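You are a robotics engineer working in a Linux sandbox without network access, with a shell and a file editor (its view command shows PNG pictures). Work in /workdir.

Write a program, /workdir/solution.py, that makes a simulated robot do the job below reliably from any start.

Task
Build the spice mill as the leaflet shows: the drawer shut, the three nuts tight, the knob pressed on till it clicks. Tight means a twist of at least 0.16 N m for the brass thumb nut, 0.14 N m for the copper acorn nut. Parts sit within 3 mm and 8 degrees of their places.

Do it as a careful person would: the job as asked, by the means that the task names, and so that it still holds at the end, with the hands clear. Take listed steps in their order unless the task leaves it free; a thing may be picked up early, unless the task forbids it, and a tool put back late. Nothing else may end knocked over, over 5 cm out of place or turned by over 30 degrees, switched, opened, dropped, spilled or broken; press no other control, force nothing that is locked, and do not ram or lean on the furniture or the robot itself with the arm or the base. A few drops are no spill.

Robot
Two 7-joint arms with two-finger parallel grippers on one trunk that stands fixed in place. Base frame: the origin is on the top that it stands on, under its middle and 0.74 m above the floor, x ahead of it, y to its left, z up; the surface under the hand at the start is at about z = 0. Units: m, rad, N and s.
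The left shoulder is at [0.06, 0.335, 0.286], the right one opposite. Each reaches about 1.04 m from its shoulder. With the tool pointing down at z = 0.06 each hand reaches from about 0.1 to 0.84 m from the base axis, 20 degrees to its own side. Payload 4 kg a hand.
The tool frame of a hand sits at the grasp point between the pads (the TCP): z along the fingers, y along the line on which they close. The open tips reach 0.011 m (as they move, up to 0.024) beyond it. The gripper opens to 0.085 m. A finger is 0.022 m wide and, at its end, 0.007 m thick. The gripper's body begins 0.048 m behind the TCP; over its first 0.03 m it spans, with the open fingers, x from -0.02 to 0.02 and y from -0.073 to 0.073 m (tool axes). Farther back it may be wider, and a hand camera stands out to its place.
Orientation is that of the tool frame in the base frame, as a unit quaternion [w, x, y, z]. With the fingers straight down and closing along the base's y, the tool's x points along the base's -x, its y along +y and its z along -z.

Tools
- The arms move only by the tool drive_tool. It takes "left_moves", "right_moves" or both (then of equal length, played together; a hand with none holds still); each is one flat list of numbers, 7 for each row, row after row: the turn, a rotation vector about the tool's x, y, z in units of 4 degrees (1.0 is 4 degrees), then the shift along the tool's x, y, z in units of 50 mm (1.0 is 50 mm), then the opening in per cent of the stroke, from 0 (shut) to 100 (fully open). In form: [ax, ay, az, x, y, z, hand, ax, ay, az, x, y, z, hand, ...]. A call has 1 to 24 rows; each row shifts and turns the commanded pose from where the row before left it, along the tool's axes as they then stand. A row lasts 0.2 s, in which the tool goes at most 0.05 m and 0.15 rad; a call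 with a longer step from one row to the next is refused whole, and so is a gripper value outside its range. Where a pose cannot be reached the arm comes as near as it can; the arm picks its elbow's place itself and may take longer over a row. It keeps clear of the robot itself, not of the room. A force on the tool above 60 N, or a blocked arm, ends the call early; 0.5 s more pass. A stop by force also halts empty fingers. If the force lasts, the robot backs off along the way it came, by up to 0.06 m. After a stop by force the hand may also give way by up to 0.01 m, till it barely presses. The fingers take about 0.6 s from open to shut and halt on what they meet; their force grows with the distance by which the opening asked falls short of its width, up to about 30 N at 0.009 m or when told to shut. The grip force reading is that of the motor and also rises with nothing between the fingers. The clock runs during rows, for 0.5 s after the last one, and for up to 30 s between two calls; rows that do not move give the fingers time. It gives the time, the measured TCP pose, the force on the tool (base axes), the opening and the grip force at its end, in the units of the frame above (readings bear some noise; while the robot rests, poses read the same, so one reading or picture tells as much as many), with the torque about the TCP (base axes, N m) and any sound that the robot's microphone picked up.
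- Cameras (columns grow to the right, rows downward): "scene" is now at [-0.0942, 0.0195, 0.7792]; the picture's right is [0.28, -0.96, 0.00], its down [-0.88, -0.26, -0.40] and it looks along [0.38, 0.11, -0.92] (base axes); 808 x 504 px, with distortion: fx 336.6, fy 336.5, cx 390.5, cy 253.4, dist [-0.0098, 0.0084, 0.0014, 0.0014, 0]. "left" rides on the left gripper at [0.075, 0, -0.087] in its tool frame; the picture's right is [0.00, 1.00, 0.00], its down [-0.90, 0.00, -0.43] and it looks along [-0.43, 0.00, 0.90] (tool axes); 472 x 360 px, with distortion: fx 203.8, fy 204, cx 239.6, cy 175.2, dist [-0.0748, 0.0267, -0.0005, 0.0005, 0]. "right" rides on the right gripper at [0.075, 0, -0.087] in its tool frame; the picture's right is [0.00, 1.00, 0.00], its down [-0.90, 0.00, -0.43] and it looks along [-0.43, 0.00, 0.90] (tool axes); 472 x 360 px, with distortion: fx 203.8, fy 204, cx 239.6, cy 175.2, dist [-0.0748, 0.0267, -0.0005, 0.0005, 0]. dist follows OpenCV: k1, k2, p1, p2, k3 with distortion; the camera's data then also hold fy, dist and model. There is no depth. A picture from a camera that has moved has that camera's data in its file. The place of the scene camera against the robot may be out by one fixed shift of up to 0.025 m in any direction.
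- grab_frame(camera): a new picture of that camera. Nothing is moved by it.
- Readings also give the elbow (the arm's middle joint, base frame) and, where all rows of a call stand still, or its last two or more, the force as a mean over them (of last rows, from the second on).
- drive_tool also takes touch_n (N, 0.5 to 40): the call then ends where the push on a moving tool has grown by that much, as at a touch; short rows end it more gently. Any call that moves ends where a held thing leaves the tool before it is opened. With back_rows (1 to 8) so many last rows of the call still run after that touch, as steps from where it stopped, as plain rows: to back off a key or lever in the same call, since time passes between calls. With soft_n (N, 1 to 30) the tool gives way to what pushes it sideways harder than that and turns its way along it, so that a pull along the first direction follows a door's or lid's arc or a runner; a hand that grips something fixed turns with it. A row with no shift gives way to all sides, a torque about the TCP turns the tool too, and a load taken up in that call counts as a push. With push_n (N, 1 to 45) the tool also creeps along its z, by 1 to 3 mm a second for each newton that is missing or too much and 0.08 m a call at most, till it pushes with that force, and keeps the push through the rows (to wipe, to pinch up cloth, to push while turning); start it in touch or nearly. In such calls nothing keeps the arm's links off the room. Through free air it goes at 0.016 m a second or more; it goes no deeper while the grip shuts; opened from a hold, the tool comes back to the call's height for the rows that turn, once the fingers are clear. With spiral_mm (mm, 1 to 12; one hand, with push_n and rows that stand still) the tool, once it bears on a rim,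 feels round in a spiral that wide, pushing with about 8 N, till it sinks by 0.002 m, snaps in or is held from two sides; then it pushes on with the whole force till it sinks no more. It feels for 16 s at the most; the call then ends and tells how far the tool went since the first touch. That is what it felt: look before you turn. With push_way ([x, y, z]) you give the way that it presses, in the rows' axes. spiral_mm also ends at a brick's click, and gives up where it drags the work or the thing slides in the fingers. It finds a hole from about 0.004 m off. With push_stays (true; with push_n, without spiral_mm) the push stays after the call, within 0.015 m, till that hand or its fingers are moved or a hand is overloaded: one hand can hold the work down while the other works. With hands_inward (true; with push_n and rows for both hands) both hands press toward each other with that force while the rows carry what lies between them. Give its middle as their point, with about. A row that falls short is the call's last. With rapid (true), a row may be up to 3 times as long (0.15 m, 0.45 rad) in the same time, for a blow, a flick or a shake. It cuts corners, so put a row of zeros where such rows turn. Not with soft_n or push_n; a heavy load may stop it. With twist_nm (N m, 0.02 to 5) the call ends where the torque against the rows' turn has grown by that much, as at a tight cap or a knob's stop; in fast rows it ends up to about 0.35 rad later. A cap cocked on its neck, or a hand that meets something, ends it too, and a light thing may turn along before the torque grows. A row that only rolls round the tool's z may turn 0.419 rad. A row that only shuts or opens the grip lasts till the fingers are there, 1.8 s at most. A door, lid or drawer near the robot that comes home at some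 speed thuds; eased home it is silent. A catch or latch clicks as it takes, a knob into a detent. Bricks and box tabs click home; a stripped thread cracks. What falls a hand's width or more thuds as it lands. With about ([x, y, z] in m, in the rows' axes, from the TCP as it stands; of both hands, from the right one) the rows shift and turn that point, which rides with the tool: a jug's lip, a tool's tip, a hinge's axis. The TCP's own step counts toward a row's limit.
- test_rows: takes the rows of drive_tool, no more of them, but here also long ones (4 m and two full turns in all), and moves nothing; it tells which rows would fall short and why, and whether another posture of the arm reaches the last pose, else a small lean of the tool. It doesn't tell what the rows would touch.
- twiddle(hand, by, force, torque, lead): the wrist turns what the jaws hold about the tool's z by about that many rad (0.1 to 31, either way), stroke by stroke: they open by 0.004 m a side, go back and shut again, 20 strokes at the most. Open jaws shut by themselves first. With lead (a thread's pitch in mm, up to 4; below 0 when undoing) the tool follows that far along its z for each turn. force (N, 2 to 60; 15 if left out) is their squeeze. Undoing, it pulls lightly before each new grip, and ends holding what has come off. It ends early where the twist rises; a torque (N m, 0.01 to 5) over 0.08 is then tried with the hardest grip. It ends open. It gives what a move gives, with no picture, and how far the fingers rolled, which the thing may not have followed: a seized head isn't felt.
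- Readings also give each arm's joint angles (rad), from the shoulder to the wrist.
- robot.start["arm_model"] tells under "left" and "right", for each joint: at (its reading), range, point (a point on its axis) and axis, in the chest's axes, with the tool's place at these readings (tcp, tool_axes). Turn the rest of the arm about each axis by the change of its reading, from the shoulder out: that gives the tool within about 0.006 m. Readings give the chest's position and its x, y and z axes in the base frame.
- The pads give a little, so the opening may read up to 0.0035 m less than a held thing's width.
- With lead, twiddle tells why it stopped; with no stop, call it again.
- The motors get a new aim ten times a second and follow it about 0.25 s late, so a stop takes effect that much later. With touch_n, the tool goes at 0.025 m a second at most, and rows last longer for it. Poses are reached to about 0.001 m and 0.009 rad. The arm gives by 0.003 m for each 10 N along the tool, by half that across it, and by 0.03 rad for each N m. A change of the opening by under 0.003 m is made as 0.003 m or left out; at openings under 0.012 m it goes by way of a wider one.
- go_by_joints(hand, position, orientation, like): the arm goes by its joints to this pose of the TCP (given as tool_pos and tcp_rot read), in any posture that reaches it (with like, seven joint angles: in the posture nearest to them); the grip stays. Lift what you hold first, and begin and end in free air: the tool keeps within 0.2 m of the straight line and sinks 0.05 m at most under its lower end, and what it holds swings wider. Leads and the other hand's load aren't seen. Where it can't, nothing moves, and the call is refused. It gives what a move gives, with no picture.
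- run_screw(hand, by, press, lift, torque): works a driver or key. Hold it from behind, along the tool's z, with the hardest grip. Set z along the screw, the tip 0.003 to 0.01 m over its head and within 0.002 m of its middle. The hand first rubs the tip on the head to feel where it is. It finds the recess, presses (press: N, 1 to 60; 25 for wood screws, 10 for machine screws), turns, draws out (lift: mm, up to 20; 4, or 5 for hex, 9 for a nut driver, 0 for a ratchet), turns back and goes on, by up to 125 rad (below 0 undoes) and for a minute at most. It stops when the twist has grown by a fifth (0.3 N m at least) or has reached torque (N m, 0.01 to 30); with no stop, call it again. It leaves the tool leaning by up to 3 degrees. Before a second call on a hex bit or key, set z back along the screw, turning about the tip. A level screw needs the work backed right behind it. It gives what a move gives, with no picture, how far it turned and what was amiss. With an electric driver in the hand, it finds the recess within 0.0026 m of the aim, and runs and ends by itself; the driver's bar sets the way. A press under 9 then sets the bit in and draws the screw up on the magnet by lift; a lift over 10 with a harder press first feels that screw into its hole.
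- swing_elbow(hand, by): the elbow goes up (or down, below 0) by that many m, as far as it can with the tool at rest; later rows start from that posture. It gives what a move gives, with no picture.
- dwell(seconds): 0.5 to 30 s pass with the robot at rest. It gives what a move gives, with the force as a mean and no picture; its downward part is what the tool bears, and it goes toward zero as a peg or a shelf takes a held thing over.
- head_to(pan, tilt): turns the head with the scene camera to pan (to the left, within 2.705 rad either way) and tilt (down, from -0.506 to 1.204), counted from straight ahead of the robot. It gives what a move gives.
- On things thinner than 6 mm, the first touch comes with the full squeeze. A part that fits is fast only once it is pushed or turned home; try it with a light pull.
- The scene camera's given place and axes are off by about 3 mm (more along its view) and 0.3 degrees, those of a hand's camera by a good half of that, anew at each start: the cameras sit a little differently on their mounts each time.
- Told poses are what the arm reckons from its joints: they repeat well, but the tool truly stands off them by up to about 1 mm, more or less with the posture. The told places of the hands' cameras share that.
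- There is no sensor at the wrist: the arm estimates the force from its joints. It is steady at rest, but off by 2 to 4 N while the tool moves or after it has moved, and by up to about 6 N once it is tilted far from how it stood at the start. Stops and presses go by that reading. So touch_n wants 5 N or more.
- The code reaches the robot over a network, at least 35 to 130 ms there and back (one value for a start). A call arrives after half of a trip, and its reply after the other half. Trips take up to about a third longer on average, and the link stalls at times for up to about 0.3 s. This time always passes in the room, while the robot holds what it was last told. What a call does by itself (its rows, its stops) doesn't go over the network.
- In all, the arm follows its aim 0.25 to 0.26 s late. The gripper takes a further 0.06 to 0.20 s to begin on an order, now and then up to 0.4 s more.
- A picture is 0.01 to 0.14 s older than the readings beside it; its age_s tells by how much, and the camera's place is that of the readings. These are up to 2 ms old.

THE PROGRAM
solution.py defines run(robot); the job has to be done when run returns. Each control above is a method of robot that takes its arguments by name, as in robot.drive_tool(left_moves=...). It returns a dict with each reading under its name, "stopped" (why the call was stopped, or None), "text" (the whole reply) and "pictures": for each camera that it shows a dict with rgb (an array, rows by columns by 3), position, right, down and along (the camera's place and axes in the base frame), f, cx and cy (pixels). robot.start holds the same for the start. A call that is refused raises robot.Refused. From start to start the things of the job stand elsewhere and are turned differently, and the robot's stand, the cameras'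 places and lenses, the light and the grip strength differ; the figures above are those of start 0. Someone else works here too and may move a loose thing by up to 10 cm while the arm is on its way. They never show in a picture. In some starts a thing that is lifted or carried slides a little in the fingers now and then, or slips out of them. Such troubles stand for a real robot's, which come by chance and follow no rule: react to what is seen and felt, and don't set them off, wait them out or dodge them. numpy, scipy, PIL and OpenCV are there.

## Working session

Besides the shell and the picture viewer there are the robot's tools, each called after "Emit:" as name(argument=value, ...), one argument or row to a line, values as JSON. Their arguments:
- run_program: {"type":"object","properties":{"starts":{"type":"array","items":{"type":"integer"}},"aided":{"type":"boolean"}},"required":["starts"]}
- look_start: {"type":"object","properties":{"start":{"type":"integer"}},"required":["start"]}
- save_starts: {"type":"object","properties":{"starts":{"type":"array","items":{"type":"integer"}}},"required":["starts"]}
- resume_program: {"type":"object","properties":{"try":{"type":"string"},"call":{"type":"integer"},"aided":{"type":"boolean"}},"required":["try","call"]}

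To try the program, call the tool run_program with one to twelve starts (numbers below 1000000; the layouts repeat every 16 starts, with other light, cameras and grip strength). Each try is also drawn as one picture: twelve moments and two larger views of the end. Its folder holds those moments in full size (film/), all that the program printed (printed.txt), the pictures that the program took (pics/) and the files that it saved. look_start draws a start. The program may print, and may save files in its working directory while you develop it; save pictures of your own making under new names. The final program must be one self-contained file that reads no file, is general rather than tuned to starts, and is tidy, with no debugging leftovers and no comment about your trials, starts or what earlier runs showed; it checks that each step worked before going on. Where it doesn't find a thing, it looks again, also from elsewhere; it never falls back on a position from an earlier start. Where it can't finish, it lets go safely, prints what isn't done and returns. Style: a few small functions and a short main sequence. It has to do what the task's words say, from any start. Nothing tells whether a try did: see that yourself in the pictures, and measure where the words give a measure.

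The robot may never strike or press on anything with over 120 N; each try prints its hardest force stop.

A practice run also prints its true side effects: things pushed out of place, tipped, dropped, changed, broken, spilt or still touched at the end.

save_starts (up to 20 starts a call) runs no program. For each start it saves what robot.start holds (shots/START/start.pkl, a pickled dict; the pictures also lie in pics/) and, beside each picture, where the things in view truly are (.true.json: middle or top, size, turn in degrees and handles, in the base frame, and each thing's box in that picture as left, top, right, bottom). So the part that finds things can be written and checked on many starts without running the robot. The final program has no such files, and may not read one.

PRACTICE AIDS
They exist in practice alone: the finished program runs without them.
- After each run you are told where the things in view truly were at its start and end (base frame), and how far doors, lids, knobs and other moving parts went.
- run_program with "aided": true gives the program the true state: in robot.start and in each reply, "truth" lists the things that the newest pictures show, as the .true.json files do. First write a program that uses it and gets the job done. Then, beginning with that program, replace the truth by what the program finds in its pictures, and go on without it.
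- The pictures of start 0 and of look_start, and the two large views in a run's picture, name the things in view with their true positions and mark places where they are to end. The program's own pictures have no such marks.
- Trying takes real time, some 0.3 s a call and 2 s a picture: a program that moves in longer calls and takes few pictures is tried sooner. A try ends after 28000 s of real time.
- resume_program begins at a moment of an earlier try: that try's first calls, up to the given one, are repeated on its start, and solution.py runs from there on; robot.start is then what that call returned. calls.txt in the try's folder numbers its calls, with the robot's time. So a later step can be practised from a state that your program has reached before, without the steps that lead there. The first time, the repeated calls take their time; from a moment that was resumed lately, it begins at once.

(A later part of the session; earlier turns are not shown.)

```bash
cd /workdir && cat src/a_geom.py src/b_shapes.py src/c_sight.py
```

```text
"""Builds the spice mill of the leaflet with two arms.

Each part has a small 3-D model. It is found by laying the model's edges over those in the
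pictures, gripped in a way that also suits its seat, and lowered there by touch.
Poses are 4 x 4 matrices in the base frame; shapes are written in mm, all else in m.
"""
from collections import Counter, namedtuple
from contextlib import contextmanager, nullcontext, suppress
from dataclasses import dataclass
from functools import lru_cache
from itertools import product

import cv2
import numpy as np
from numpy.linalg import inv, norm
from scipy.spatial import KDTree
from scipy.spatial.transform import Rotation


class Trouble(Exception):
    """A step did not turn out as it should."""


class Danger(Exception):
    """The room is not as it seemed, so the work must not go on."""


# ---------------------------------------------------------------- poses

def shift(x=0.0, y=0.0, z=0.0):
    """A translation, or an array of them."""
    xyz = np.stack(np.broadcast_arrays(x, y, z), -1)
    pose = np.tile(np.eye(4), xyz.shape[:-1] + (1, 1))
    pose[..., :3, 3] = xyz
    return pose


def mm(x=0, y=0, z=0):
    return shift(*(np.divide(value, 1000) for value in (x, y, z)))


def motion(six):
    """The pose(s) for x, y, z and a rotation vector."""
    six = np.asarray(six, float)
    pose = shift(*six.T[:3])
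    pose[..., :3, :3] = Rotation.from_rotvec(six[..., 3:]).as_matrix()
    return pose


def turn(axis, degrees):
    """A rotation about 'x', 'y' or 'z', or an array of them."""
    return motion(np.multiply.outer(np.radians(degrees), np.eye(6)[3 + 'xyz'.index(axis)]))


def combos(*sets):
    """Every product of one pose from each set."""
    poses = np.eye(4)[None]
    for more in sets:
        poses = (poses[:, None] @ np.reshape(more, (1, -1, 4, 4))).reshape(-1, 4, 4)
    return poses


def moved(pose, points):
    return points @ np.swapaxes(pose[..., :3, :3], -1, -2) + pose[..., None, :3, 3]


def place(pose):
    return pose[..., :3, 3]


def heading(pose):
    return np.degrees(np.arctan2(pose[..., 1, 0], pose[..., 0, 0]))


def tilt(pose):
    return np.degrees(np.arccos(np.clip(pose[..., 2, 2], -1, 1)))


def rotvec(pose):
    return Rotation.from_matrix(pose[..., :3, :3]).as_rotvec()


def unit(vectors):
    return vectors / (norm(vectors, axis=-1, keepdims=True) + 1e-12)


def all_round(step):
    return turn('z', np.arange(0, 360, step))


def level(pose):
    return shift(*place(pose)) @ turn('z', heading(pose))


def upright(pose):
    """The pose set level on the table."""
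    return shift(z=-pose[2, 3]) @ level(pose)


def rolled_level(pose):
    """The pose turned about its z till its x is level."""
    return pose @ turn('z', -np.degrees(np.arctan2(pose[2, 0], pose[2, 1])))


SAME = np.eye(4)
DOWN = turn('y', 180)


# ---------------------------------------------------------------- shapes

CORNERS = [(1, 1), (-1, 1), (-1, -1), (1, -1)]


def loft(section, rings, x=0, y=0):
    """A solid as a grid of corners: the section scaled to each ring (half x, half y, z)."""
    return np.array([[(x + a * u, y + b * v, z) for u, v in section] for a, b, z in rings]) / 1000


def lathe(*profile, x=0, y=0):
    angles = np.arange(24) * np.pi / 12
    circle = 1.006 * np.c_[np.cos(angles), np.sin(angles)]
    return loft(circle, [(r, r, z) for r, z in profile], x, y)


def rod(radius, foot, top, x=0, y=0):
    return lathe((0, foot), (radius, foot), (radius, top), (0, top), x=x, y=y)


def block(wide, deep, foot, top, x=0, y=0, wall=0):
    """A block, or with a wall an open tray."""
    a, b = wide / 2, deep / 2
    lid = [(a - wall, b - wall, top), (a - wall, b - wall, wall), (0, 0, wall)] if wall else [(0, 0, top)]
    return loft(CORNERS, [(0, 0, foot), (a, b, foot), (a, b, top)] + lid, x, y)


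def solid_edges(grid):
    """Each edge as its two ends and the normals of the two faces that meet there."""
    ahead = np.roll(grid, -1, 1)
    normal = unit(np.cross(ahead[1:] - grid[:-1], grid[1:] - ahead[:-1]))
    return np.concatenate([np.stack([grid[1:], ahead[1:], normal, np.roll(normal, -1, 0)], 2),
                           np.stack([grid[:-1], grid[1:], normal, np.roll(normal, 1, 1)], 2)]).reshape(-1, 4, 3)


def edge_samples(solids, lines, spacing):
    """The edges cut into short stretches. Drawn lines get opposite normals, and so always show."""
    edges = [edge for grid in solids for edge in solid_edges(grid)]
    edges += [np.array([a, b, (1, 1, 1), (-1, -1, -1)]) / 1000 for line in lines for a, b in zip(line, line[1:])]
    for a, b, left, right in edges:
        count = int(np.ceil(norm(b - a) / spacing))
        for i in range(count):
            yield a + (b - a) * (i + 0.5) / count, (b - a) / count, left, right


def quads(grid):
    ahead = np.roll(grid, -1, 1)
    return np.stack([grid[:-1], ahead[:-1], ahead[1:], grid[1:]], 2).reshape(-1, 4, 3)


def surface(faces, spacing):
    """Points all over the faces."""
    points = []
    for a, b, c, d in faces:
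        across, up = (2 + int(length / spacing) for length in (max(norm(b - a), norm(c - d)), norm(d - a)))
        points.append(np.linspace(np.linspace(a, b, across), np.linspace(d, c, across), up).reshape(-1, 3))
    points = np.concatenate(points)
    return points[np.unique(np.round(points * 2 / spacing), axis=0, return_index=True)[1]]


def hidden(points, eye, triangles):
    """Which points lie behind one of the triangles, seen from the eye."""
    corners = triangles - eye
    corners = corners[np.linalg.det(corners) < -1e-13]
    weights = np.float32(points - eye) @ np.float32(inv(corners).transpose(2, 1, 0))
    return ((weights.min(0) > 0) & (weights.sum(0) > 1.006)).any(1)


class Shape:
    def __init__(self, *solids, lines=(), spacing=0.002):
        faces = np.reshape([face for grid in solids for face in quads(grid)], (-1, 4, 3))
        self.triangles = np.concatenate([faces[:, [0, 1, 2]], faces[:, [0, 2, 3]]])
        self.edges = np.array(list(edge_samples(solids, lines, 1.5 * spacing)))
        self.points = surface(faces, spacing) if solids else self.edges[:, 0]
        self.middle = (self.points.min(0) + self.points.max(0)) / 2
        self.round = len(solids) == 1 and solids[0].shape[1] > 4
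        self.ends = np.array([self.points.min(0), self.points.max(0)]) * (not self.round, not self.round, 1)
        self.radius = norm(self.points - self.middle, axis=1).max()

    def outline(self, eye):
        """Points, stretches and weights of the outlines and creases seen from the eye."""
        point, stretch, left, right = self.edges.transpose(1, 0, 2)
        shown = [((eye - point) * normal).sum(1) > 0 for normal in (left, right)]
        crease = shown[0] & shown[1] & ((left * right).sum(1) < 0.4)
        weight = (shown[0] != shown[1]) + 0.4 * crease
        keep = np.flatnonzero(weight)
        keep = keep[~hidden(point[keep], eye, self.triangles)]
        return point[keep], stretch[keep], weight[keep]


POSTS = [(60, 330), (60, -330), (-10, 0)]
SHEET = moved(turn('x', 62), block(420, 297, 0, 2, y=150))
PAPER = place(turn('x', 62) @ np.r_[mm([-120, -90, 10, 35, 60, 180], 40), mm([-120, -40, 40, 125, 190], 110), mm([-120, -38], 228), mm([0, 60, 120, 180], 280)])
INK = place(combos(turn('x', 62), np.r_[mm([-39, 118], 42), mm([-158, -79, 0, 80], 122), mm([-158, -79, 0, 81, 163], 212)], mm([-8, 8])))
AROUND = 1.1 * np.linspace(SHEET[1], np.roll(SHEET[1], 1, 0), 5, endpoint=False).reshape(-1, 3) - 0.1 * SHEET[0, 0]
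PILLAR_HALF = [(3.6, 0), (8.5, 0), (8.5, 2), (6, 7), (6, 11.5), (8, 19)]
OPEN_FINGER = np.array([
    [(10.76, 49.48, -25), (10.61, 49.28, 6)], [(10.7, 44.05, -25), (10.7, 44.05, 6)],
    [(6, 42.66, 10.74), (-6, 42.66, 10.74)], [(-10.71, 42.73, 5), (-10.76, 42.64, -25)],
    [(9.19, 8.26, -48), (9.05, 15.52, -48)], [(5.5, 0.77, -47.92), (8.93, 7.47, -48)],
    [(19.52, 29.68, -48.97), (19.5, 20.4, -59.88)], [(19.47, 36.7, -58), (19.49, 31.29, -64.41)],
    [(13.31, 71.26, -47.91), (13.62, 71.64, -41.67)]])
SHAPES = {
    'open hand': Shape(lines=[*OPEN_FINGER, *OPEN_FINGER * (1, -1, 1)], spacing=0.001),
    'box': Shape(block(132, 113, 0, 8), block(117, 100, 8, 62), block(127, 107, 62, 72), rod(20, 71.9, 72.1),
                 rod(3, 72, 127, x=50), rod(3, 72, 127, x=-50)),
    'drawer': Shape(block(56, 89, 0, 32, y=11.5, wall=4), block(68, 6, 0, 39, y=-36),
                    moved(turn('x', 90), lathe((0, 39), (3, 39), (3, 47), (7, 50), (7, 53), (4, 56), (0, 56), y=20))),
    'spindle': Shape(lathe((0, 0), (2.5, 1.5), (2.5, 8), (14.6, 8), (13.1, 15), (9.2, 22.7), (5.9, 28.5), (4.6, 28.5),
                           (4.6, 97), (4.2, 106), (3, 106), (3, 111), (0, 113))),
    'ring': Shape(lathe((16.3, 0), (18.8, 0), (18.8, 11.5), (24.1, 11.5), (24.1, 22), (16.55, 22), (16.3, 0))),
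    'hopper': Shape(lathe((24.5, 0), (27, 0), (27, 10), (32, 22), (35.5, 33), (35.5, 37), (33.5, 37), (30, 22),
                          (25, 10), (16.5, 9), (16.5, 7), (24.5, 7), (24.5, 0))),
    'pillar': Shape(lathe(*PILLAR_HALF, *[(r, 41 - z) for r, z in PILLAR_HALF[::-1]], (3.6, 0))),
    'bridge': Shape(*[lathe((r, 0), (10, 0), (10, 8), (r, 8), (r, 0), x=x) for x, r in ((-50, 3.7), (0, 6), (50, 3.7))],
                    block(36, 13.5, 0, 7, x=25), block(36, 13.5, 0, 7, x=-25)),
    'thumb nut': Shape(lathe((0, 9), (3, 9), (3, 0), (8, 0), (8, 4.3), (11.3, 4.3), (11.3, 12), (10.2, 14.3), (0, 15.2))),
    'crank': Shape(block(18, 18, 0, 9), block(58, 12, 0, 6, x=37), rod(9, 0, 9, x=72), rod(3, 9, 24, x=72),
                   lines=3 * [[(3.75 * u, 3.75 * v, 9.2) for u, v in CORNERS + CORNERS[:1]]]),
    'acorn nut': Shape(lathe((0, 9), (3, 9), (3, 0), (10, 0), (10, 11.5), (9.3, 13.2), (7.7, 19), (4.5, 22.7), (0, 24))),
    'knob': Shape(lathe((0, 0), (8.2, 0), (8.2, 6.7), (11, 12.5), (13.8, 18.2), (13.8, 23), (12.3, 26.2), (7, 30), (0, 31.2))),
    'board': Shape(block(170, 140, 0, 8), block(7, 80, 8, 18, x=-45, y=-25), block(7, 80, 8, 18, x=20, y=-25),
                   rod(17, 8, 22, x=50, y=45), spacing=0.003),
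    'leaflet': Shape(SHEET, spacing=0.004),
    'robot': Shape(*[rod(55, 0, 400, x, y) for x, y in POSTS], spacing=0.005),
}


# ---------------------------------------------------------------- sight

class View:
    """A picture with its camera, and a field that tells how strong edges are and how they run."""

    def __init__(self, picture):
        self.pose = np.eye(4)
        self.pose[:3] = np.array([picture[key] for key in ('right', 'down', 'along', 'position')]).T
        self.focal, self.centre = picture['f'] + 1j * picture['fy'], picture['cx'] + 1j * picture['cy']
        self.lens = picture['dist'][:4]
        self.free = np.pad(np.ones(np.subtract(picture['rgb'].shape[:2], 6), np.uint8), 3)
        light = np.log(cv2.GaussianBlur(np.float32(picture['rgb']), (0, 0), 0.6) + 25)
        self.colour = light @ np.float32([[1 / 3, 1, 0], [1 / 3, -1, 1], [1 / 3, 0, -1]])
        slope = (cv2.Scharr(self.colour, -1, 1, 0) + 1j * cv2.Scharr(self.colour, -1, 0, 1)) / 32
        field = (slope ** 2).sum(2)
        strength = np.sqrt(abs(field))
        field /= (cv2.dilate(strength, np.ones((3, 3))) + 2 * np.median(strength) + 0.004) ** 2
        self.field = np.dstack([field.real, field.imag])

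    def pixels(self, points):
        """Where the points show, as column + i row."""
        x, y, z = np.moveaxis((points - place(self.pose)) @ self.pose[:3, :3], -1, 0)
        ray = (x + 1j * y) / np.maximum(z, 1e-3)
        k1, k2, p1, p2 = self.lens
        square = np.minimum(abs(ray) ** 2, 4)
        ray = ray * (1 + k1 * square + k2 * square ** 2) + 2 * square * (p2 + 1j * p1) + ray ** 2 * (p2 - 1j * p1)
        return self.centre + ray.real * self.focal.real + 1j * ray.imag * self.focal.imag

    def clear_of(self, faces):
        """The part of the picture that none of these faces covers."""
        clear, pixels = np.ones_like(self.free), self.pixels(faces).round()
        for face in np.int32(np.dstack([pixels.real, pixels.imag])):
            cv2.fillConvexPoly(clear, face, 0)
        return clear


def sample(image, pixels):
    pixels = np.atleast_2d(pixels)
    return cv2.remap(image, np.float32(pixels.real), np.float32(pixels.imag), cv2.INTER_LINEAR)


@dataclass(eq=False)
class Thing:
    kind: str
    pose: np.ndarray

    @property
    def shape(self):
        return SHAPES[self.kind]

    @property
    def middle(self):
        return moved(self.pose, self.shape.middle)[0]

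    @property
    def tipped(self):
        return tilt(self.pose) > 25 and self.kind != 'spindle'

    @property
    def points(self):
        return moved(self.pose, self.shape.points)

    @property
    def triangles(self):
        return moved(self.pose, self.shape.triangles)

    def shown(self, views, others):
        """How many pixels of its edges the views should show."""
        return sum(expected_edges(self, view, others)[2].sum() for view in views)


def expected_edges(thing, view, others):
    """The thing's edges that the view should show: points, directions in the picture, weights."""
    eye = place(view.pose)
    point, stretch, weight = thing.shape.outline(moved(inv(thing.pose), eye)[0])
    point, end = moved(thing.pose, point), moved(thing.pose, point + stretch)
    keep = sample(view.free, view.pixels(point) + np.c_[[0, 2, -2, 2j, -2j]]).all(0)
    sight = unit(thing.middle - eye)
    for other in others:
        if other is not thing and norm(np.cross(other.middle - eye, sight)) < thing.shape.radius + other.shape.radius:
            keep &= ~hidden(point, eye, other.triangles)
    run = view.pixels(end[keep]) - view.pixels(point[keep]) + 1e-9
    return point[keep], run / abs(run), weight[keep] * abs(run)


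def matcher(things, views, others, frame):
    """A function that rates small motions of the things (in the frame) by how well the edges then meet."""
    probes = frame @ motion(1e-4 * np.eye(6)) @ inv(frame)
    terms = []
    for view in views:
        point, run, weight = map(np.concatenate, zip(*[expected_edges(thing, view, others) for thing in things]))
        if len(point):
            pixels = view.pixels(point)
            rates = (view.pixels(moved(probes, point)) - pixels) / 1e-4
            terms.append((view, np.complex64(pixels), np.complex64(rates), np.complex64(-weight * run.conj() ** 2)))
    length = sum(abs(wanted).sum() for *_, wanted in terms) + 15

    def rate(steps):
        return sum(((sample(view.field, pixels + np.complex64(steps) @ rates).view(np.complex64)[..., 0] @ wanted).real
                    for view, pixels, rates, wanted in terms), np.zeros(len(steps))) / length
    return rate


def align(things, views, leeway, others=(), frame=None, tries=1500):
    """The motion, within about the leeway, that best lays the things on the pictures; and its rating."""
    frame = shift(*things[0].middle) if frame is None else frame
    rate, chance = matcher(things, views, others, frame), np.random.default_rng(0)
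    best, count = np.zeros((1, 6)), tries
    for spread in (0.6, 0.3, 0.2, 0.12, 0.07, 0.04, 0.02):
        steps = np.r_[best, chance.choice(best, count) + chance.normal(0, spread, (count, 6)) * np.sign(leeway)]
        rating = rate(steps * leeway) - 0.01 * (steps ** 2).sum(1)
        best, count = steps[np.argsort(-rating)[:12]], min(tries // 4, 250)
    return frame @ motion(best[0] * leeway) @ inv(frame), rating.max()


def fit(thing, views, leeway, **options):
    """Lays one thing on the pictures and returns the rating."""
    change, rating = align([thing], views, np.array(leeway), **options)
    thing.pose = change @ thing.pose
    return rating


def camera_mount(picture):
    """Where a hand's camera sits in the tool's frame, told by how the open fingers show in it."""
    view, hand = View(picture), Thing('open hand', SAME)
    view.pose = shift(0.075, 0, -0.087) @ turn('y', -25.5) @ turn('z', 90)
    for leeway, tries in (((4, 4, 7, 0, 0, 0), 12000), ((1, 1, 1, 5, 5, 5), 1500), ((0.5, 0.5, 0.5, 4, 4, 4), 1500)):
        fit(hand, [view], np.array(leeway) / 1000, tries=tries)
    return inv(hand.pose) @ view.pose
```

```bash
cd /workdir && cat src/d_find.py src/e_arms.py; cat t47.py; cat build.sh mk.sh; cat x6.py
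```

```text
# ---------------------------------------------------------------- finding things

HUES = GREY, RED, YELLOW = (0, 0), (0.17, 0.07), (0.13, 0.26)
# Large things first: the hue against the table's, the tilts at which the thing comes to rest, and those tried only if it is missing.
Look = namedtuple('Look', 'hue tilts rare_tilts')
LOOKS = {
    'box': Look(RED, [0], []),
    'board': Look(YELLOW, [0], []),
    'drawer': Look(RED, [0], []),
    'hopper': Look(YELLOW, [0, 77, 180], [35]),
    'bridge': Look(YELLOW, [0], [90]),
    'ring': Look(GREY, [0, 80, 180], [35]),
    'spindle': Look(GREY, [97, 85, 60, 35], []),
    'crank': Look(GREY, [0], [90, 270]),
    'knob': Look(GREY, [0, 73, 147], [110, 180]),
    'pillar': Look(RED, [0, 90], [45]),
    'acorn nut': Look(RED, [0, 90, 106], [45, 150]),
    'thumb nut': Look(YELLOW, [0, 62, 90, 180], [135]),
}
ON_RAILS = shift(-0.012, [-0.05, -0.035, -0.02], 0.018)


def resting(kind, degrees, step):
    """The poses of such a thing that lies at this tilt with its middle over the origin, all round in steps."""
    shape = SHAPES[kind]
    pose = turn('x', degrees) @ shift(*-shape.middle)
    pose[2, 3] -= moved(pose, shape.points)[:, 2].min()
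    return all_round(360 if shape.round and degrees in (0, 180) else step) @ pose


def dark_hole(nut, views):
    """How much darker than its rim the nut's hole is, in the close views that should show it."""
    darkness = []
    for view in views:
        eye = moved(inv(nut.pose), place(view.pose))[0]
        if norm(eye) < 0.25 and unit(eye)[2] < -0.25:
            hole, rim = (sample(view.colour[..., 0], view.pixels(place(nut.pose @ all_round(20) @ mm(r)))) for r in (1.5, 5.5))
            darkness.append(np.median(rim) - np.percentile(hole, 25))
    return np.clip(np.mean(darkness or 0) - 0.1, 0, 0.6)


def rate(thing, views, others, tries, leaning=False):
    """Lays a thing on the pictures and returns the rating. It counts less if it has tipped over or leans on something."""
    rocking = 0.2 * (thing.kind == 'spindle') + 0.03 * (10 < tilt(thing.pose) < 170)
    leeways = [(0.008, 0.008, 0.0005 + 0.025 * rocking, rocking, rocking, 0.12)]
    if leaning:
        leeways = np.outer((1, 1, 0.5), np.repeat([0.004, min(0.25, 0.006 / thing.shape.radius)], 3))
    ratings = [fit(thing, views, leeway, others=others, tries=tries) for leeway in leeways]
    if thing.shape.round:
        thing.pose = rolled_level(thing.pose)
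    if thing.kind == 'thumb nut':  # its outline hardly tells which way up it is
        ratings[-1] *= 1 + dark_hole(thing, views)
    return ratings[-1] - 0.03 * thing.tipped - 0.03 * leaning


def best_fits(guesses, views, others):
    """The few guesses that fit best, the very best also end for end; and their ratings."""
    found = sorted(guesses, key=lambda thing: rate(thing, views, others, 400))[-7:]
    found += [Thing(best.kind, best.pose @ shift(*2 * np.median(best.shape.points, 0)[:2]) @ turn('z', 180)) for best in found[-1:]]
    return found, np.array([rate(thing, views, others, 3000) for thing in found])


def paper_score(view, poses):
    """For a leaflet at each of the poses, how even its paper is, and how much darker its drawings and its surroundings."""
    light = cv2.GaussianBlur(view.colour[..., 0], (0, 0), 1.5)
    paper, ink, around = (sample(light, view.pixels(moved(poses, np.float32(points)))) for points in (PAPER, INK, AROUND))
    white = np.percentile(paper, 65, 1, keepdims=True)
    even = np.exp(-((paper - white) / 0.12) ** 2).mean(1)
    return even * np.clip((white - ink) / 0.25, 0, 1).mean(1) * np.clip((white - around) / 0.15, 0, 1).mean(1)


def find_leaflet(view):
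    """The leaflet, which faces the robot, or None."""
    poses = np.float32(combos(shift(*np.mgrid[0.1:0.9:0.015, -0.7:0.7:0.015]), all_round(4)))
    poses = poses[(place(poses) * poses[:, :3, 1]).sum(1) > 0.05]
    scores = np.concatenate([paper_score(view, some) for some in np.array_split(poses, 20)])
    found = [Thing('leaflet', pose) for pose in poses[np.argsort(scores)[-40:]]]
    for far in (0.02, 0.006):
        ratings = [fit(leaflet, [view], (far, far, far / 3, 0, 0, 4 * far)) * paper_score(view, leaflet.pose)[0] for leaflet in found]
    return found[np.argmax(ratings)] if max(ratings) > 0.13 else None


def likeness(view, hue):
    """For each pixel, how much it stands out from the table in that hue."""
    colour = view.colour - np.median(view.colour[view.free > 0], 0)
    relief = cv2.morphologyEx(colour[..., 0], cv2.MORPH_GRADIENT, np.ones((3, 3)))
    relief = cv2.morphologyEx(np.maximum(relief - np.median(relief), 0), cv2.MORPH_CLOSE, np.ones((7, 7)))
    depth = norm(colour[..., 1:], axis=2)
    tint = colour[..., 1:] / np.maximum(depth / 0.28, 1)[..., None]
    contrast = np.minimum((relief / 0.12) ** 2 + (depth / 0.1) ** 2, 1)
    return np.float32(view.free * contrast * np.exp(-((tint - hue) ** 2).sum(2) / 0.12 ** 2))


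class Search:
    """Finds things in a set of views, one after the other; what is found is then left out of the pictures."""
    STEP, LAYER, LAYERS = 0.004, 0.012, 8
    SEEN, ODD = 3, 4  # the channels that follow those of the hues

    def __init__(self, views, known, area):
        self.views, self.known, self.area = views, [], area
        self.ground = moved(area, np.stack(np.mgrid[-0.68:0.68:self.STEP, -0.68:0.28:self.STEP, 0:1], -1)[:, :, 0])
        layers = np.concatenate([self.ground + (0, 0, (i + 0.5) * self.LAYER) for i in range(self.LAYERS)])
        self.pixels = [np.complex64(view.pixels(layers)) for view in views]
        hues = [np.dstack([likeness(view, hue) for hue in HUES]) for view in views]
        self.images = [np.dstack([image, view.free, image.max(2)]) for view, image in zip(views, hues)]
        for thing in sorted(known, key=lambda thing: -thing.shape.radius):
            self.add(thing)

    def add(self, thing):
        self.known.append(thing)
        channels = [HUES.index(LOOKS[thing.kind].hue), self.SEEN, self.ODD] if thing.kind in LOOKS else slice(None)
        for view, image in zip(self.views, self.images):
            clear = view.clear_of(thing.triangles)
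            image[..., channels] *= cv2.erode(clear, np.ones((5, 5)))[..., None]
            wood = cv2.erode(view.free & ~clear, np.ones((5, 5))) > 0
            if thing.kind in ('box', 'board') and wood.any():
                colour = view.colour[wood] - np.median(view.colour[wood], 0)
                image[wood, self.ODD] = np.minimum(((colour / (0.5, 0.1, 0.1)) ** 2).sum(1), 1)

    def volume(self, channel):
        """How much each spot over the table shows in one channel, in the views that see it."""
        total = 0
        for view, image, pixels in zip(self.views, self.images, self.pixels):
            seen = view.free if channel == self.ODD else image[..., self.SEEN]
            total += sample(np.dstack([image[..., channel], np.maximum(image[..., channel], seen)]), pixels)
        return (total[..., 0] / (total[..., 1] + 0.7)).reshape(self.LAYERS, *self.ground.shape[:2])

    def guesses(self, kind, channel, tilts):
        """Poses of such a thing at rest, and how well each fills a blot in the channel."""
        shape, volume, top = SHAPES[kind], self.volume(channel), np.maximum(Heights(self.known).top[cells(self.ground)], 0)
        spots = np.flatnonzero(np.pad(volume[:5].max(0)[28:-28, 28:-28] > 0.25, 28))
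        blur = np.ptp(shape.points[:, 1]) / self.STEP / 1.5
        volume = np.ravel([layer - 0.8 * cv2.GaussianBlur(layer, (0, 0), blur) for layer in volume])
        probes, scores, poses = np.random.default_rng(0).choice(shape.points, 60), [], []
        for degrees in tilts:
            for pose in resting(kind, degrees, 10):
                x, y, z = np.float32(moved(pose, probes)).T
                under = spots[:, None] + np.int32(np.round(x / self.STEP) * top.shape[1] + np.round(y / self.STEP))
                lift = np.maximum((top.ravel()[under] - z).max(1), 0)
                layer = np.minimum(np.int32((z + lift[:, None]) / self.LAYER), self.LAYERS - 1)
                score = volume[layer * top.size + under].mean(1) * (lift < 0.08)
                best = np.argsort(-score)[:300]
                scores.extend(score[best])
                poses.extend(shift(*self.ground.reshape(-1, 3)[spots[best], :2].T, lift[best]) @ turn('z', heading(self.area)) @ pose)
        return np.reshape(poses, (-1, 4, 4)), np.array(scores)

    def candidates(self, kind, channel, tilts):
        """The best guesses, with fewer of those that lie close together."""
        (poses, scores), shape = self.guesses(kind, channel, tilts), SHAPES[kind]
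        ends = moved(poses, shape.ends)
        for _ in range(16 + 12 * len(tilts)):
            if scores.max(initial=0) > 0.08:
                yield Thing(kind, poses[scores.argmax()])
                apart = norm(ends - ends[scores.argmax()], axis=2).max(1)
                scores *= np.select([apart < 0.008 + 0.1 * shape.radius, apart < 0.02 + 2 * shape.radius], [0, 0.95], 1)
        yield from (Thing(kind, pose) for thing in self.known if (kind, thing.kind) == ('bridge', 'board') for pose in thing.pose @ ON_RAILS)

    def in_sight(self, thing):
        """A thing counts less if little of it would show."""
        return np.sqrt(thing.shown(self.views, self.known) / (thing.shown(self.views, []) + 150))

    def find(self, kind):
        """The thing of that kind whose edges fit best, or None."""
        found, ratings = best_fits(self.candidates(kind, HUES.index(LOOKS[kind].hue), LOOKS[kind].tilts), self.views, self.known)
        ratings *= [self.in_sight(thing) for thing in found]
        if max(ratings, default=0) > 0.14:
            self.add(found[np.argmax(ratings)])
            return self.known[-1]

    def suspects(self, kind):
        """A few places where a missing thing may lie: blots of its own or any hue that the other things don't explain."""
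        hue, tilts, rare_tilts = LOOKS[kind]
        found = [thing for channel in (HUES.index(hue), self.ODD) for thing in self.candidates(kind, channel, tilts + rare_tilts)]
        ratings = [rate(thing, self.views, self.known, 500, leaning=True) * np.sqrt(self.in_sight(thing)) for thing in found]
        found = [found[i] for i in np.argsort(ratings)[::-1]]
        return [thing for i, thing in enumerate(found) if all(norm(thing.middle - other.middle) > 0.03 for other in found[:i])][:5]


# ---------------------------------------------------------------- arms

STROKE, PLAY, SLIDE, WIND = 0.0853, 0.011, 0.022, 1.8
UPPER_ARM, FOREARM, WRIST = 0.4208, 0.3143, 0.3095
READY, PARKED = (0.25, 1.42, 0, 1.47, 0), (-0.2, 0.9, 0, 1.5, 0)
MARGINS = np.array([0.002, 0.004, 0.008, 0.016, 0.06])
CELL = 0.002
ENDWAYS = turn('x', [90, 270])


def fingertip(opening):
    """How far the fingertips reach beyond the TCP."""
    return np.interp(opening, [0, 0.017, 0.03, 0.043, 0.06, 0.072, STROKE], [0.0241, 0.0245, 0.0238, 0.0223, 0.0192, 0.016, 0.011])


def hand_solids(opening):
    """The two fingers, the palm, the body and the cameras, in the tool's frame."""
    half, tip = 500 * opening, 1000 * fingertip(opening)
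    sections = [(19.5, 4, 68, -78), (17, half - 1, half + 31, tip - 49), (19.5, half + 1, half + 17, tip - 41),
                (11, half, half + 17, tip - 38), (11, half, half + 14, tip - 20), (11, half, half + 7.5, tip - 10), (11, half, half + 7.5, tip)]
    finger = np.array([[(x, outer, z), (-x, outer, z), (-x, inner, z), (x, inner, z)] for x, inner, outer, z in sections]) / 1000
    return [finger, finger * (-1, -1, 1), loft(CORNERS, [(20, 27, -78), (20, 27, -56), (11, 27, -48), (0, 0, -48)]),
            block(76, 84, -150, -76), block(48, 46, -118, -74, x=78), block(60, 100, -190, -130, x=60)]


@lru_cache(None)
def hand_points(opening):
    return np.float32(np.concatenate([surface(quads(grid), 0.007 if i < 2 else 0.01) for i, grid in enumerate(hand_solids(opening))]))


# Where a part may be gripped, how wide it is there, and how far the fingertips go past that spot; the best place first.
GRIPS = {
    'box': [(combos(all_round(180), mm(0, 37, 67), all_round(180)), 33.5, 8)],
    'drawer': [(mm(0, -13, 23) @ turn('z', [90, 270]), 56.1, 11)],
    'spindle': [(mm(z=[62, 48, 78, 90]), 9.5, 5), (mm(z=12), 29.5, 7)],
    'ring': [(mm(z=19), 49.3, 5), (mm(z=13), 49.3, 4)],
    'hopper': [(mm(z=33), 71, 8), (mm(z=3), 54.5, 5)],
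    'pillar': [(mm(z=29), 16.3, 12), (mm(z=20.5), 16.3, 5), (mm(z=20.5) @ ENDWAYS, 41, 5)],
    'bridge': [(mm(z=4), 20.5, 5), (mm([25, -25], 0, 4), 13.5, 2), (mm([50, -50], 0, 4), 20.5, 3)],
    'thumb nut': [(mm(z=9), 22.5, 5), (mm(z=7.6) @ ENDWAYS, 15.2, 5)],
    'crank': [(mm(z=6) @ all_round(180), 18, 3.5), (combos(mm([30, 48], 0, 5), all_round(180)), 12, 3)],
    'acorn nut': [(mm(z=8), 20.5, 5), (mm(z=12) @ ENDWAYS, 24, 5)],
    'knob': [(mm(z=20), 28.8, 10), (mm(z=15.6) @ ENDWAYS, 31.2, 6)],
}
Grips = namedtuple('Grips', 'poses widths costs')


@lru_cache(None)
def grips(kind):
    """The tool's poses on a part, at all slants that keep the hand itself off the part."""
    part, found = KDTree(SHAPES[kind].points), []
    for rank, (spots, width, depth) in enumerate(GRIPS[kind]):
        body, tip = hand_points(width / 1000 + PLAY), fingertip(width / 1000)
        if kind == 'box':  # one finger goes into its hole, which the shape lacks
            body = body[body[:, 2] < tip - 0.02]
        for spot, slant, shallow in product(spots.reshape(-1, 4, 4), range(-150, 151, 15), (0, 1, -1)):
            past = (depth + 2.5 * ('nut' in kind and abs(slant) > 40)) * (1 - 0.3 * abs(shallow))
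            pose = spot @ turn('y', slant) @ DOWN @ mm(6 * shallow * np.sign(slant), 0, past) @ shift(z=-tip)
            if part.query(moved(pose, body), distance_upper_bound=0.01)[0].min() > 0.0035:
                found.append((pose, width / 1000, 2 * rank + (0, 0.7, 2)[shallow] + abs(slant) / 45))
    return Grips(*map(np.array, zip(*found)))


def twins(kind):
    """The turns that leave a part as it was."""
    ends = [SAME, mm(z=41) @ DOWN] if kind == 'pillar' else SAME
    return combos(all_round(15 if SHAPES[kind].round else 180 if kind == 'bridge' else 360), ends)


def cells(points):
    """The rows and columns of the height map under the points."""
    return np.clip(np.int32((points[..., 0] + 0.3) / CELL), 0, 749), np.clip(np.int32((points[..., 1] + 1) / CELL), 0, 999)


class Heights:
    """A map of how high everything stands, grown by each of the margins; and what can't be passed over."""

    def __init__(self, things):
        top, self.wall = np.full((750, 1000), -1, np.float32), np.array([0, 0, 0, -9])
        for thing in things:
            if thing.kind != 'robot':
                np.maximum.at(top, cells(thing.points), thing.points[:, 2])
            if thing.kind == 'leaflet':
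                self.wall = inv(thing.pose @ shift(y=0.21))[1]
        self.top, self.grown = top, []
        for margin in MARGINS:
            size = 2 * round(margin / CELL) + 1
            kind = cv2.MORPH_ELLIPSE if 3 < size < 20 else cv2.MORPH_RECT
            self.grown.append(cv2.dilate(top, cv2.getStructuringElement(kind, (size, size))) + margin)

    def gap(self, points, grade):
        """For each set of points, how far it could sink and still keep that margin."""
        return (points[..., 2] - self.grown[grade][cells(points)]).min(-1)

    def room(self, points, tall=1.0):
        """For each set of points, how far it is from the wall behind the leaflet and from the robot's posts, taken as so tall."""
        x, y, z = np.moveaxis(points, -1, 0)
        posts = [np.maximum(np.hypot(x - a / 1000, y - b / 1000) - 0.045, z - tall) for a, b in POSTS]
        return np.min([-(points @ self.wall[:3] + self.wall[3]), *posts], (0, -1))

    def risk(self, poses, points):
        """A cost for the points at each of the poses: 0 if well clear, infinite if they touch."""
        points = moved(np.float32(poses), points)
        risk = np.select([self.gap(points, grade) < 0 for grade in range(4)], [np.inf, 3, 1, 0.3], 0)
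        return np.where((points[..., 2].min(-1) < 0.001) | (self.room(points) < 0.02), np.inf, risk)


class Hand:
    """An arm with its gripper and camera. Its joints are reckoned with the elbow straight up."""

    def __init__(self, robot, side):
        self.robot, self.side, self.reading = robot, side, robot.start
        self.index, self.sign = (0, 1) if side == 'left' else (1, -1)
        self.shoulder = np.array([0.06, 0.33 * self.sign, 0.286])
        self.mount = camera_mount(robot.start['pictures'][side])
        self.asked, self.parked, self.home = STROKE, False, 0.0
        self.load, self.grip, self.width = None, SAME, 0.0
        self.clicked, self.by_wall, self.knocks = False, False, 0
        self.aim, self.misses = SAME, []  # where it last went, and where this step has gone wrong before

    @property
    def pose(self):
        pose = shift(*self.reading[self.side + '_tool_pos'])
        pose[:3, :3] = Rotation.from_quat(np.roll(self.reading[self.side + '_tcp_rot'], -1)).as_matrix()
        return pose

    @property
    def opening(self):
        return self.reading[self.side + '_opening']

    @property
    def roll(self):
        return self.sign * self.reading[self.side + '_joint angles'][6]

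    def joints(self, tools):
        x, y, z = (place(tools) - WRIST * tools[..., :3, 2] - self.shoulder).T
        swing, out = np.arctan2(y, x), np.hypot(x, y)
        bend = np.arccos(np.clip((out ** 2 + z ** 2 - UPPER_ARM ** 2 - FOREARM ** 2) / (2 * UPPER_ARM * FOREARM), -1, 1))
        lean = np.arctan2(out, z) - np.arctan2(FOREARM * np.sin(bend), UPPER_ARM + FOREARM * np.cos(bend))
        wrist = turn('y', -np.degrees(lean + bend)) @ turn('z', -np.degrees(swing)) @ tools
        return np.stack([swing * self.sign, lean, bend, np.arctan2(wrist[..., 1, 2], wrist[..., 0, 2]),
                         np.radians(tilt(wrist)), np.arctan2(-wrist[..., 2, 1], wrist[..., 2, 0])], -1)

    def tool(self, joints):
        swing, lean, bend, twist, nod, roll = np.degrees(joints).T
        return (shift(*self.shoulder) @ turn('z', swing * self.sign) @ turn('y', lean) @ shift(z=UPPER_ARM) @ turn('y', bend)
                @ shift(z=FOREARM) @ turn('z', twist) @ turn('y', nod) @ shift(z=WRIST) @ turn('z', roll + 180))

    def strain(self, tools, heights):
        """A cost for each tool pose: infinite where the arm can't take it or would touch something."""
        swing, lean, bend, twist, nod, roll = self.joints(tools).T
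        wrist = place(tools) - WRIST * tools[:, :3, 2]
        elbow = self.shoulder + UPPER_ARM * np.c_[np.sin(lean) * np.cos(swing), np.sin(lean) * np.sin(swing) * self.sign, np.cos(lean)]
        links = np.r_[np.linspace(wrist + 0.15 * tools[:, :3, 2], wrist, 4), np.linspace(wrist, elbow, 6)].swapaxes(0, 1)
        other_arm = self.shoulder * (1, -1, 1) + place(turn('y', np.degrees(PARKED[0])) @ shift(z=np.linspace(0, UPPER_ARM, 6)))
        apart, room = norm(links[:, :, None] - other_arm, axis=-1).min((1, 2)), heights.room(links, 0.4)
        able = ((bend > 0.3) & (bend < 2.45) & (lean > 0.05) & (abs(swing) < 1.9) & (abs(twist) < 2.2) & (nod > 0.15) & (nod < 1.95)
                & (abs(roll) < 2.75) & (heights.gap(links, 4) > 0) & (room > 0.063) & (wrist[:, 2] > 0.07) & (apart > 0.118))
        slant = (180 - tilt(tools)) / 45
        cost = (roll / 2.6) ** 4 + (twist / 1.8) ** 2 + ((bend - 1.45) / 1.05) ** 6 + slant ** 2 + slant
        cost += np.interp(apart, [0.118, 0.15], [3, 0]) + np.interp(room, [0.063, 0.1], [3, 0])
        cost += sum(3 * (norm((tools - miss) * (2, 2, 2, 8), axis=(1, 2)) < 1.5) for miss in self.misses)
        return np.where(able, cost, np.inf)

    def call(self, name, **arguments):
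        self.reading = getattr(self.robot, name)(**arguments)
        self.clicked |= 'heard: snap' in self.reading['text']
        if any(words in str(self.reading['stopped']) for words in ('passed its limit', 'was blocked')):
            self.knocks += 1
            if self.knocks > 3:
                raise Danger(f'the {self.side} arm keeps running into things')
        if self.load and self.opening < self.width - 0.006:
            kind, self.load = self.load.kind, None
            raise Trouble(f'the {kind} slipped out of the fingers')
        return self.reading['stopped']

    def drive(self, *poses, step=0.04, swing=0.13, **options):
        """Goes straight from pose to pose. Returns why it was stopped, if it was."""
        rows, now = [], self.pose
        for pose in poses:
            spin, way = rotvec(inv(now) @ pose), place(pose) - place(now)
            count = int(max(norm(way) / step, norm(spin) / swing)) + 1
            for i in range(count):
                axes = now[:3, :3] @ Rotation.from_rotvec(spin * i / count).as_matrix()
                rows.append([*np.degrees(spin) / 4 / count, *way @ axes / 0.05 / count, 100 * self.asked / STROKE])
            now = pose
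        for first in range(0, len(rows), 24):
            if self.call('drive_tool', **{self.side + '_moves': np.ravel(rows[first:first + 24]).tolist()}, **options):
                break
        return self.reading['stopped']

    def rise(self, height, **options):
        return self.drive(shift(z=height) @ self.pose, **options)

    def press(self, force, rows=2, **options):
        """Pushes straight down."""
        self.drive(*[self.pose] * rows, push_n=force, push_way=(-self.pose[2, :3]).tolist(), **options)

    def open_to(self, opening):
        self.asked = min(opening, STROKE)
        self.drive(self.pose)

    def screw(self, height, torque):
        """Gives a nut one stroke and goes back, open, to that height. Returns the turn, and whether a twist ended it."""
        stopped = self.call('twiddle', hand=self.side, by=max(WIND - self.roll, 0.2), lead=1.0, torque=torque)
        turned, self.asked = self.reading['fingers rolled'], self.opening
        if not 0.026 < self.opening < 0.04:
            raise Trouble('the fingers lost the nut')
        self.wind_back(height)
        return turned, bool(stopped)

    def try_nut(self, height, torque):
        """Whether a nut holds against that twist, in the hardest grip."""
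        opening = self.asked
        self.open_to(0)
        stopped = self.drive(self.pose @ turn('z', 45), swing=0.12, twist_nm=torque)
        self.open_to(opening)
        self.wind_back(height)
        return bool(stopped)

    def wind_back(self, height):
        self.drive(*self.pose @ turn('z', np.degrees(-WIND - self.roll) * np.array([0.5, 1])), swing=0.3)
        self.raise_elbow()
        self.settle(shift(z=height) @ upright(self.pose @ DOWN) @ DOWN)

    def raise_elbow(self):
        """The elbow sags sideways as the tool turns; beside the wall there is little room for that."""
        if abs(self.reading[self.side + '_joint angles'][2]) > (0.2 if self.by_wall else 0.7):
            with suppress(self.robot.Refused):
                self.call('swing_elbow', hand=self.side, by=0.3)

    def settle(self, pose):
        """Takes out what a move has left over."""
        for _ in range(4):
            if norm(place(pose) - place(self.pose)) > 0.0006:
                self.drive(shift(*0.25 * (place(self.pose) - place(pose))) @ pose)

    def headroom(self, poses, heights):
        """How much higher than these poses the hand and its load are clear of everything."""
        load = moved(self.grip, self.load.shape.points) if self.load else np.zeros((0, 3))
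        points = moved(poses, np.r_[hand_points(round(self.opening, 3)), load])
        return np.clip(np.maximum(-heights.gap(points, 3), 0.02 - points[..., 2].min(-1)), 0, 0.3)

    def ways(self, goal, heights):
        """Paths to the goal, from a wide swing to a straight line, each lifted as far as is needed."""
        ends = self.joints(np.array([self.pose, goal]))
        ends[0, 5] = np.unwrap([self.roll, ends[0, 5]])[1]
        swing = self.tool(np.linspace(*ends, 3 + int(abs((ends[1] - ends[0]) * (30, 30, 15, 8, 8, 6)).max())))
        line = np.linspace(place(self.pose), place(goal), len(swing))
        for bow in (1, 0.5, 0):
            way = swing.copy()
            way[:, :3, 3] = line + (place(swing) - line) * (bow, bow, 0)
            high = way[:, 2, 3] + self.headroom(shift(z=-SLIDE * bool(self.load)) @ way, heights)
            high = np.minimum(np.maximum.accumulate(high), np.maximum.accumulate(high[::-1])[::-1])
            way[:, 2, 3] = [high[max(i - 2, 0):i + 3].max() for i in range(len(way))]
            yield way

    def travel(self, goal, heights):
        """Takes the hand and its load over everything to the goal."""
        self.aim = goal
        way = min(self.ways(goal, heights), key=lambda way: np.minimum(self.strain(way, heights), 30).mean() + 20 * way[:, 2, 3].mean()
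                  + 30 * (heights.room(moved(way, hand_points(STROKE))) < 0.02).mean())
        for stretch in np.split(way, range(1, len(way), 5 if self.by_wall else 24)):
            if self.drive(*stretch) or norm(place(stretch[-1]) - place(self.pose)) > 0.03:
                if 'meet the other arm' in self.reading['text']:
                    self.drive(shift(y=0.04 * self.sign) @ self.pose)
                raise Trouble(f'the {self.side} arm was held up on its way')
            self.raise_elbow()
        if self.drive(goal, step=0.025):
            raise Trouble(f'the {self.side} hand met something on its way down')

    def fold(self, posture):
        pose = self.tool([self.home, *posture])
        self.call('go_by_joints', hand=self.side, position=place(pose).tolist(), like=[-self.home, posture[0], 0, *posture[1:]],
                  orientation=np.roll(Rotation.from_matrix(pose[:3, :3]).as_quat(), 1).tolist())
        self.parked = posture is PARKED

    def look(self):
        picture = self.robot.grab_frame(camera=self.side)['pictures'][self.side]
        view = View(picture)
        view.pose = self.pose @ self.mount
        for grid in hand_solids(self.opening)[:4]:
            view.free &= view.clear_of(moved(self.pose, quads(grid)))
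        return view




"""replay all inspections"""
from ins import *
from multiprocessing import Pool
def one(o):
    B,V,t,T=case(o); t0=time.time(); a=tilt(t.pose); rt=B.inspect(t)
    if T: e=1000*norm(t.middle-T.middle); dt=abs(tilt(t.pose)-tilt(T.pose))
    return rt,not T or e>2.5 or min(dt,abs(180-dt) if t.kind=='pillar' else 99)>8,f"{o['name']} {t.kind} n{len(V)} {rt:.2f} shown {t.shown(V,B.things):.0f}/{t.shown(V,[]):.0f} "+(f'err {e:.1f} tilt {a:.0f}>{tilt(t.pose):.0f}/{tilt(T.pose):.0f}' if T else f'no truth {t.middle.round(2)}')+f' {time.time()-t0:.0f}s'
R=Pool(2).map(one,[o for o in CASES if o['kind'] in sys.argv[1:] or len(sys.argv)<2],1)
print(len(R),np.sort([r[0] for r in R if not r[1]])[:30].round(2)); print(*[r[2] for r in R if r[1] and r[0]>.15 or not r[1] and r[0]<0.25],sep='\n')
#!/bin/sh
# build.sh            -> final program ; build.sh x.py -> with the harness and x.py
cd /workdir
if [ -z "$1" ]; then cat src/*.py > solution.py; else cat src/*.py harness.py "$@" > solution.py; fi
wc -l solution.py
(python mock.py 0 1 2 3 4 5 6 7 > o1.txt 2>&1 &  python mock.py 8 9 10 11 12 13 14 15 > o2.txt 2>&1; wait); cat o1.txt o2.txt | cut -c1-330
def prep(bench):
    T={NAMES.get(x['name']):x for x in bench.robot.grab_frame(camera='scene')['truth']}['box']
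    b=shift(*T['centre'][:2])@turn('z',T['yaw'])
    bench.mill=[Thing('box',b),Thing('drawer',b@DRAWER_SHUT)]+[Thing(s[3],b@s[4]) for s in ALL[4:10]]
    bench.offered=[Thing('thumb nut',b@mm(50,0,127))]; bench.handled=bench.offered[0]
    for h in bench.hands: h.asked=STROKE
ALL=STEPS; STEPS=[ALL[0],('prep',prep),ALL[1],*ALL[10:12]]
```

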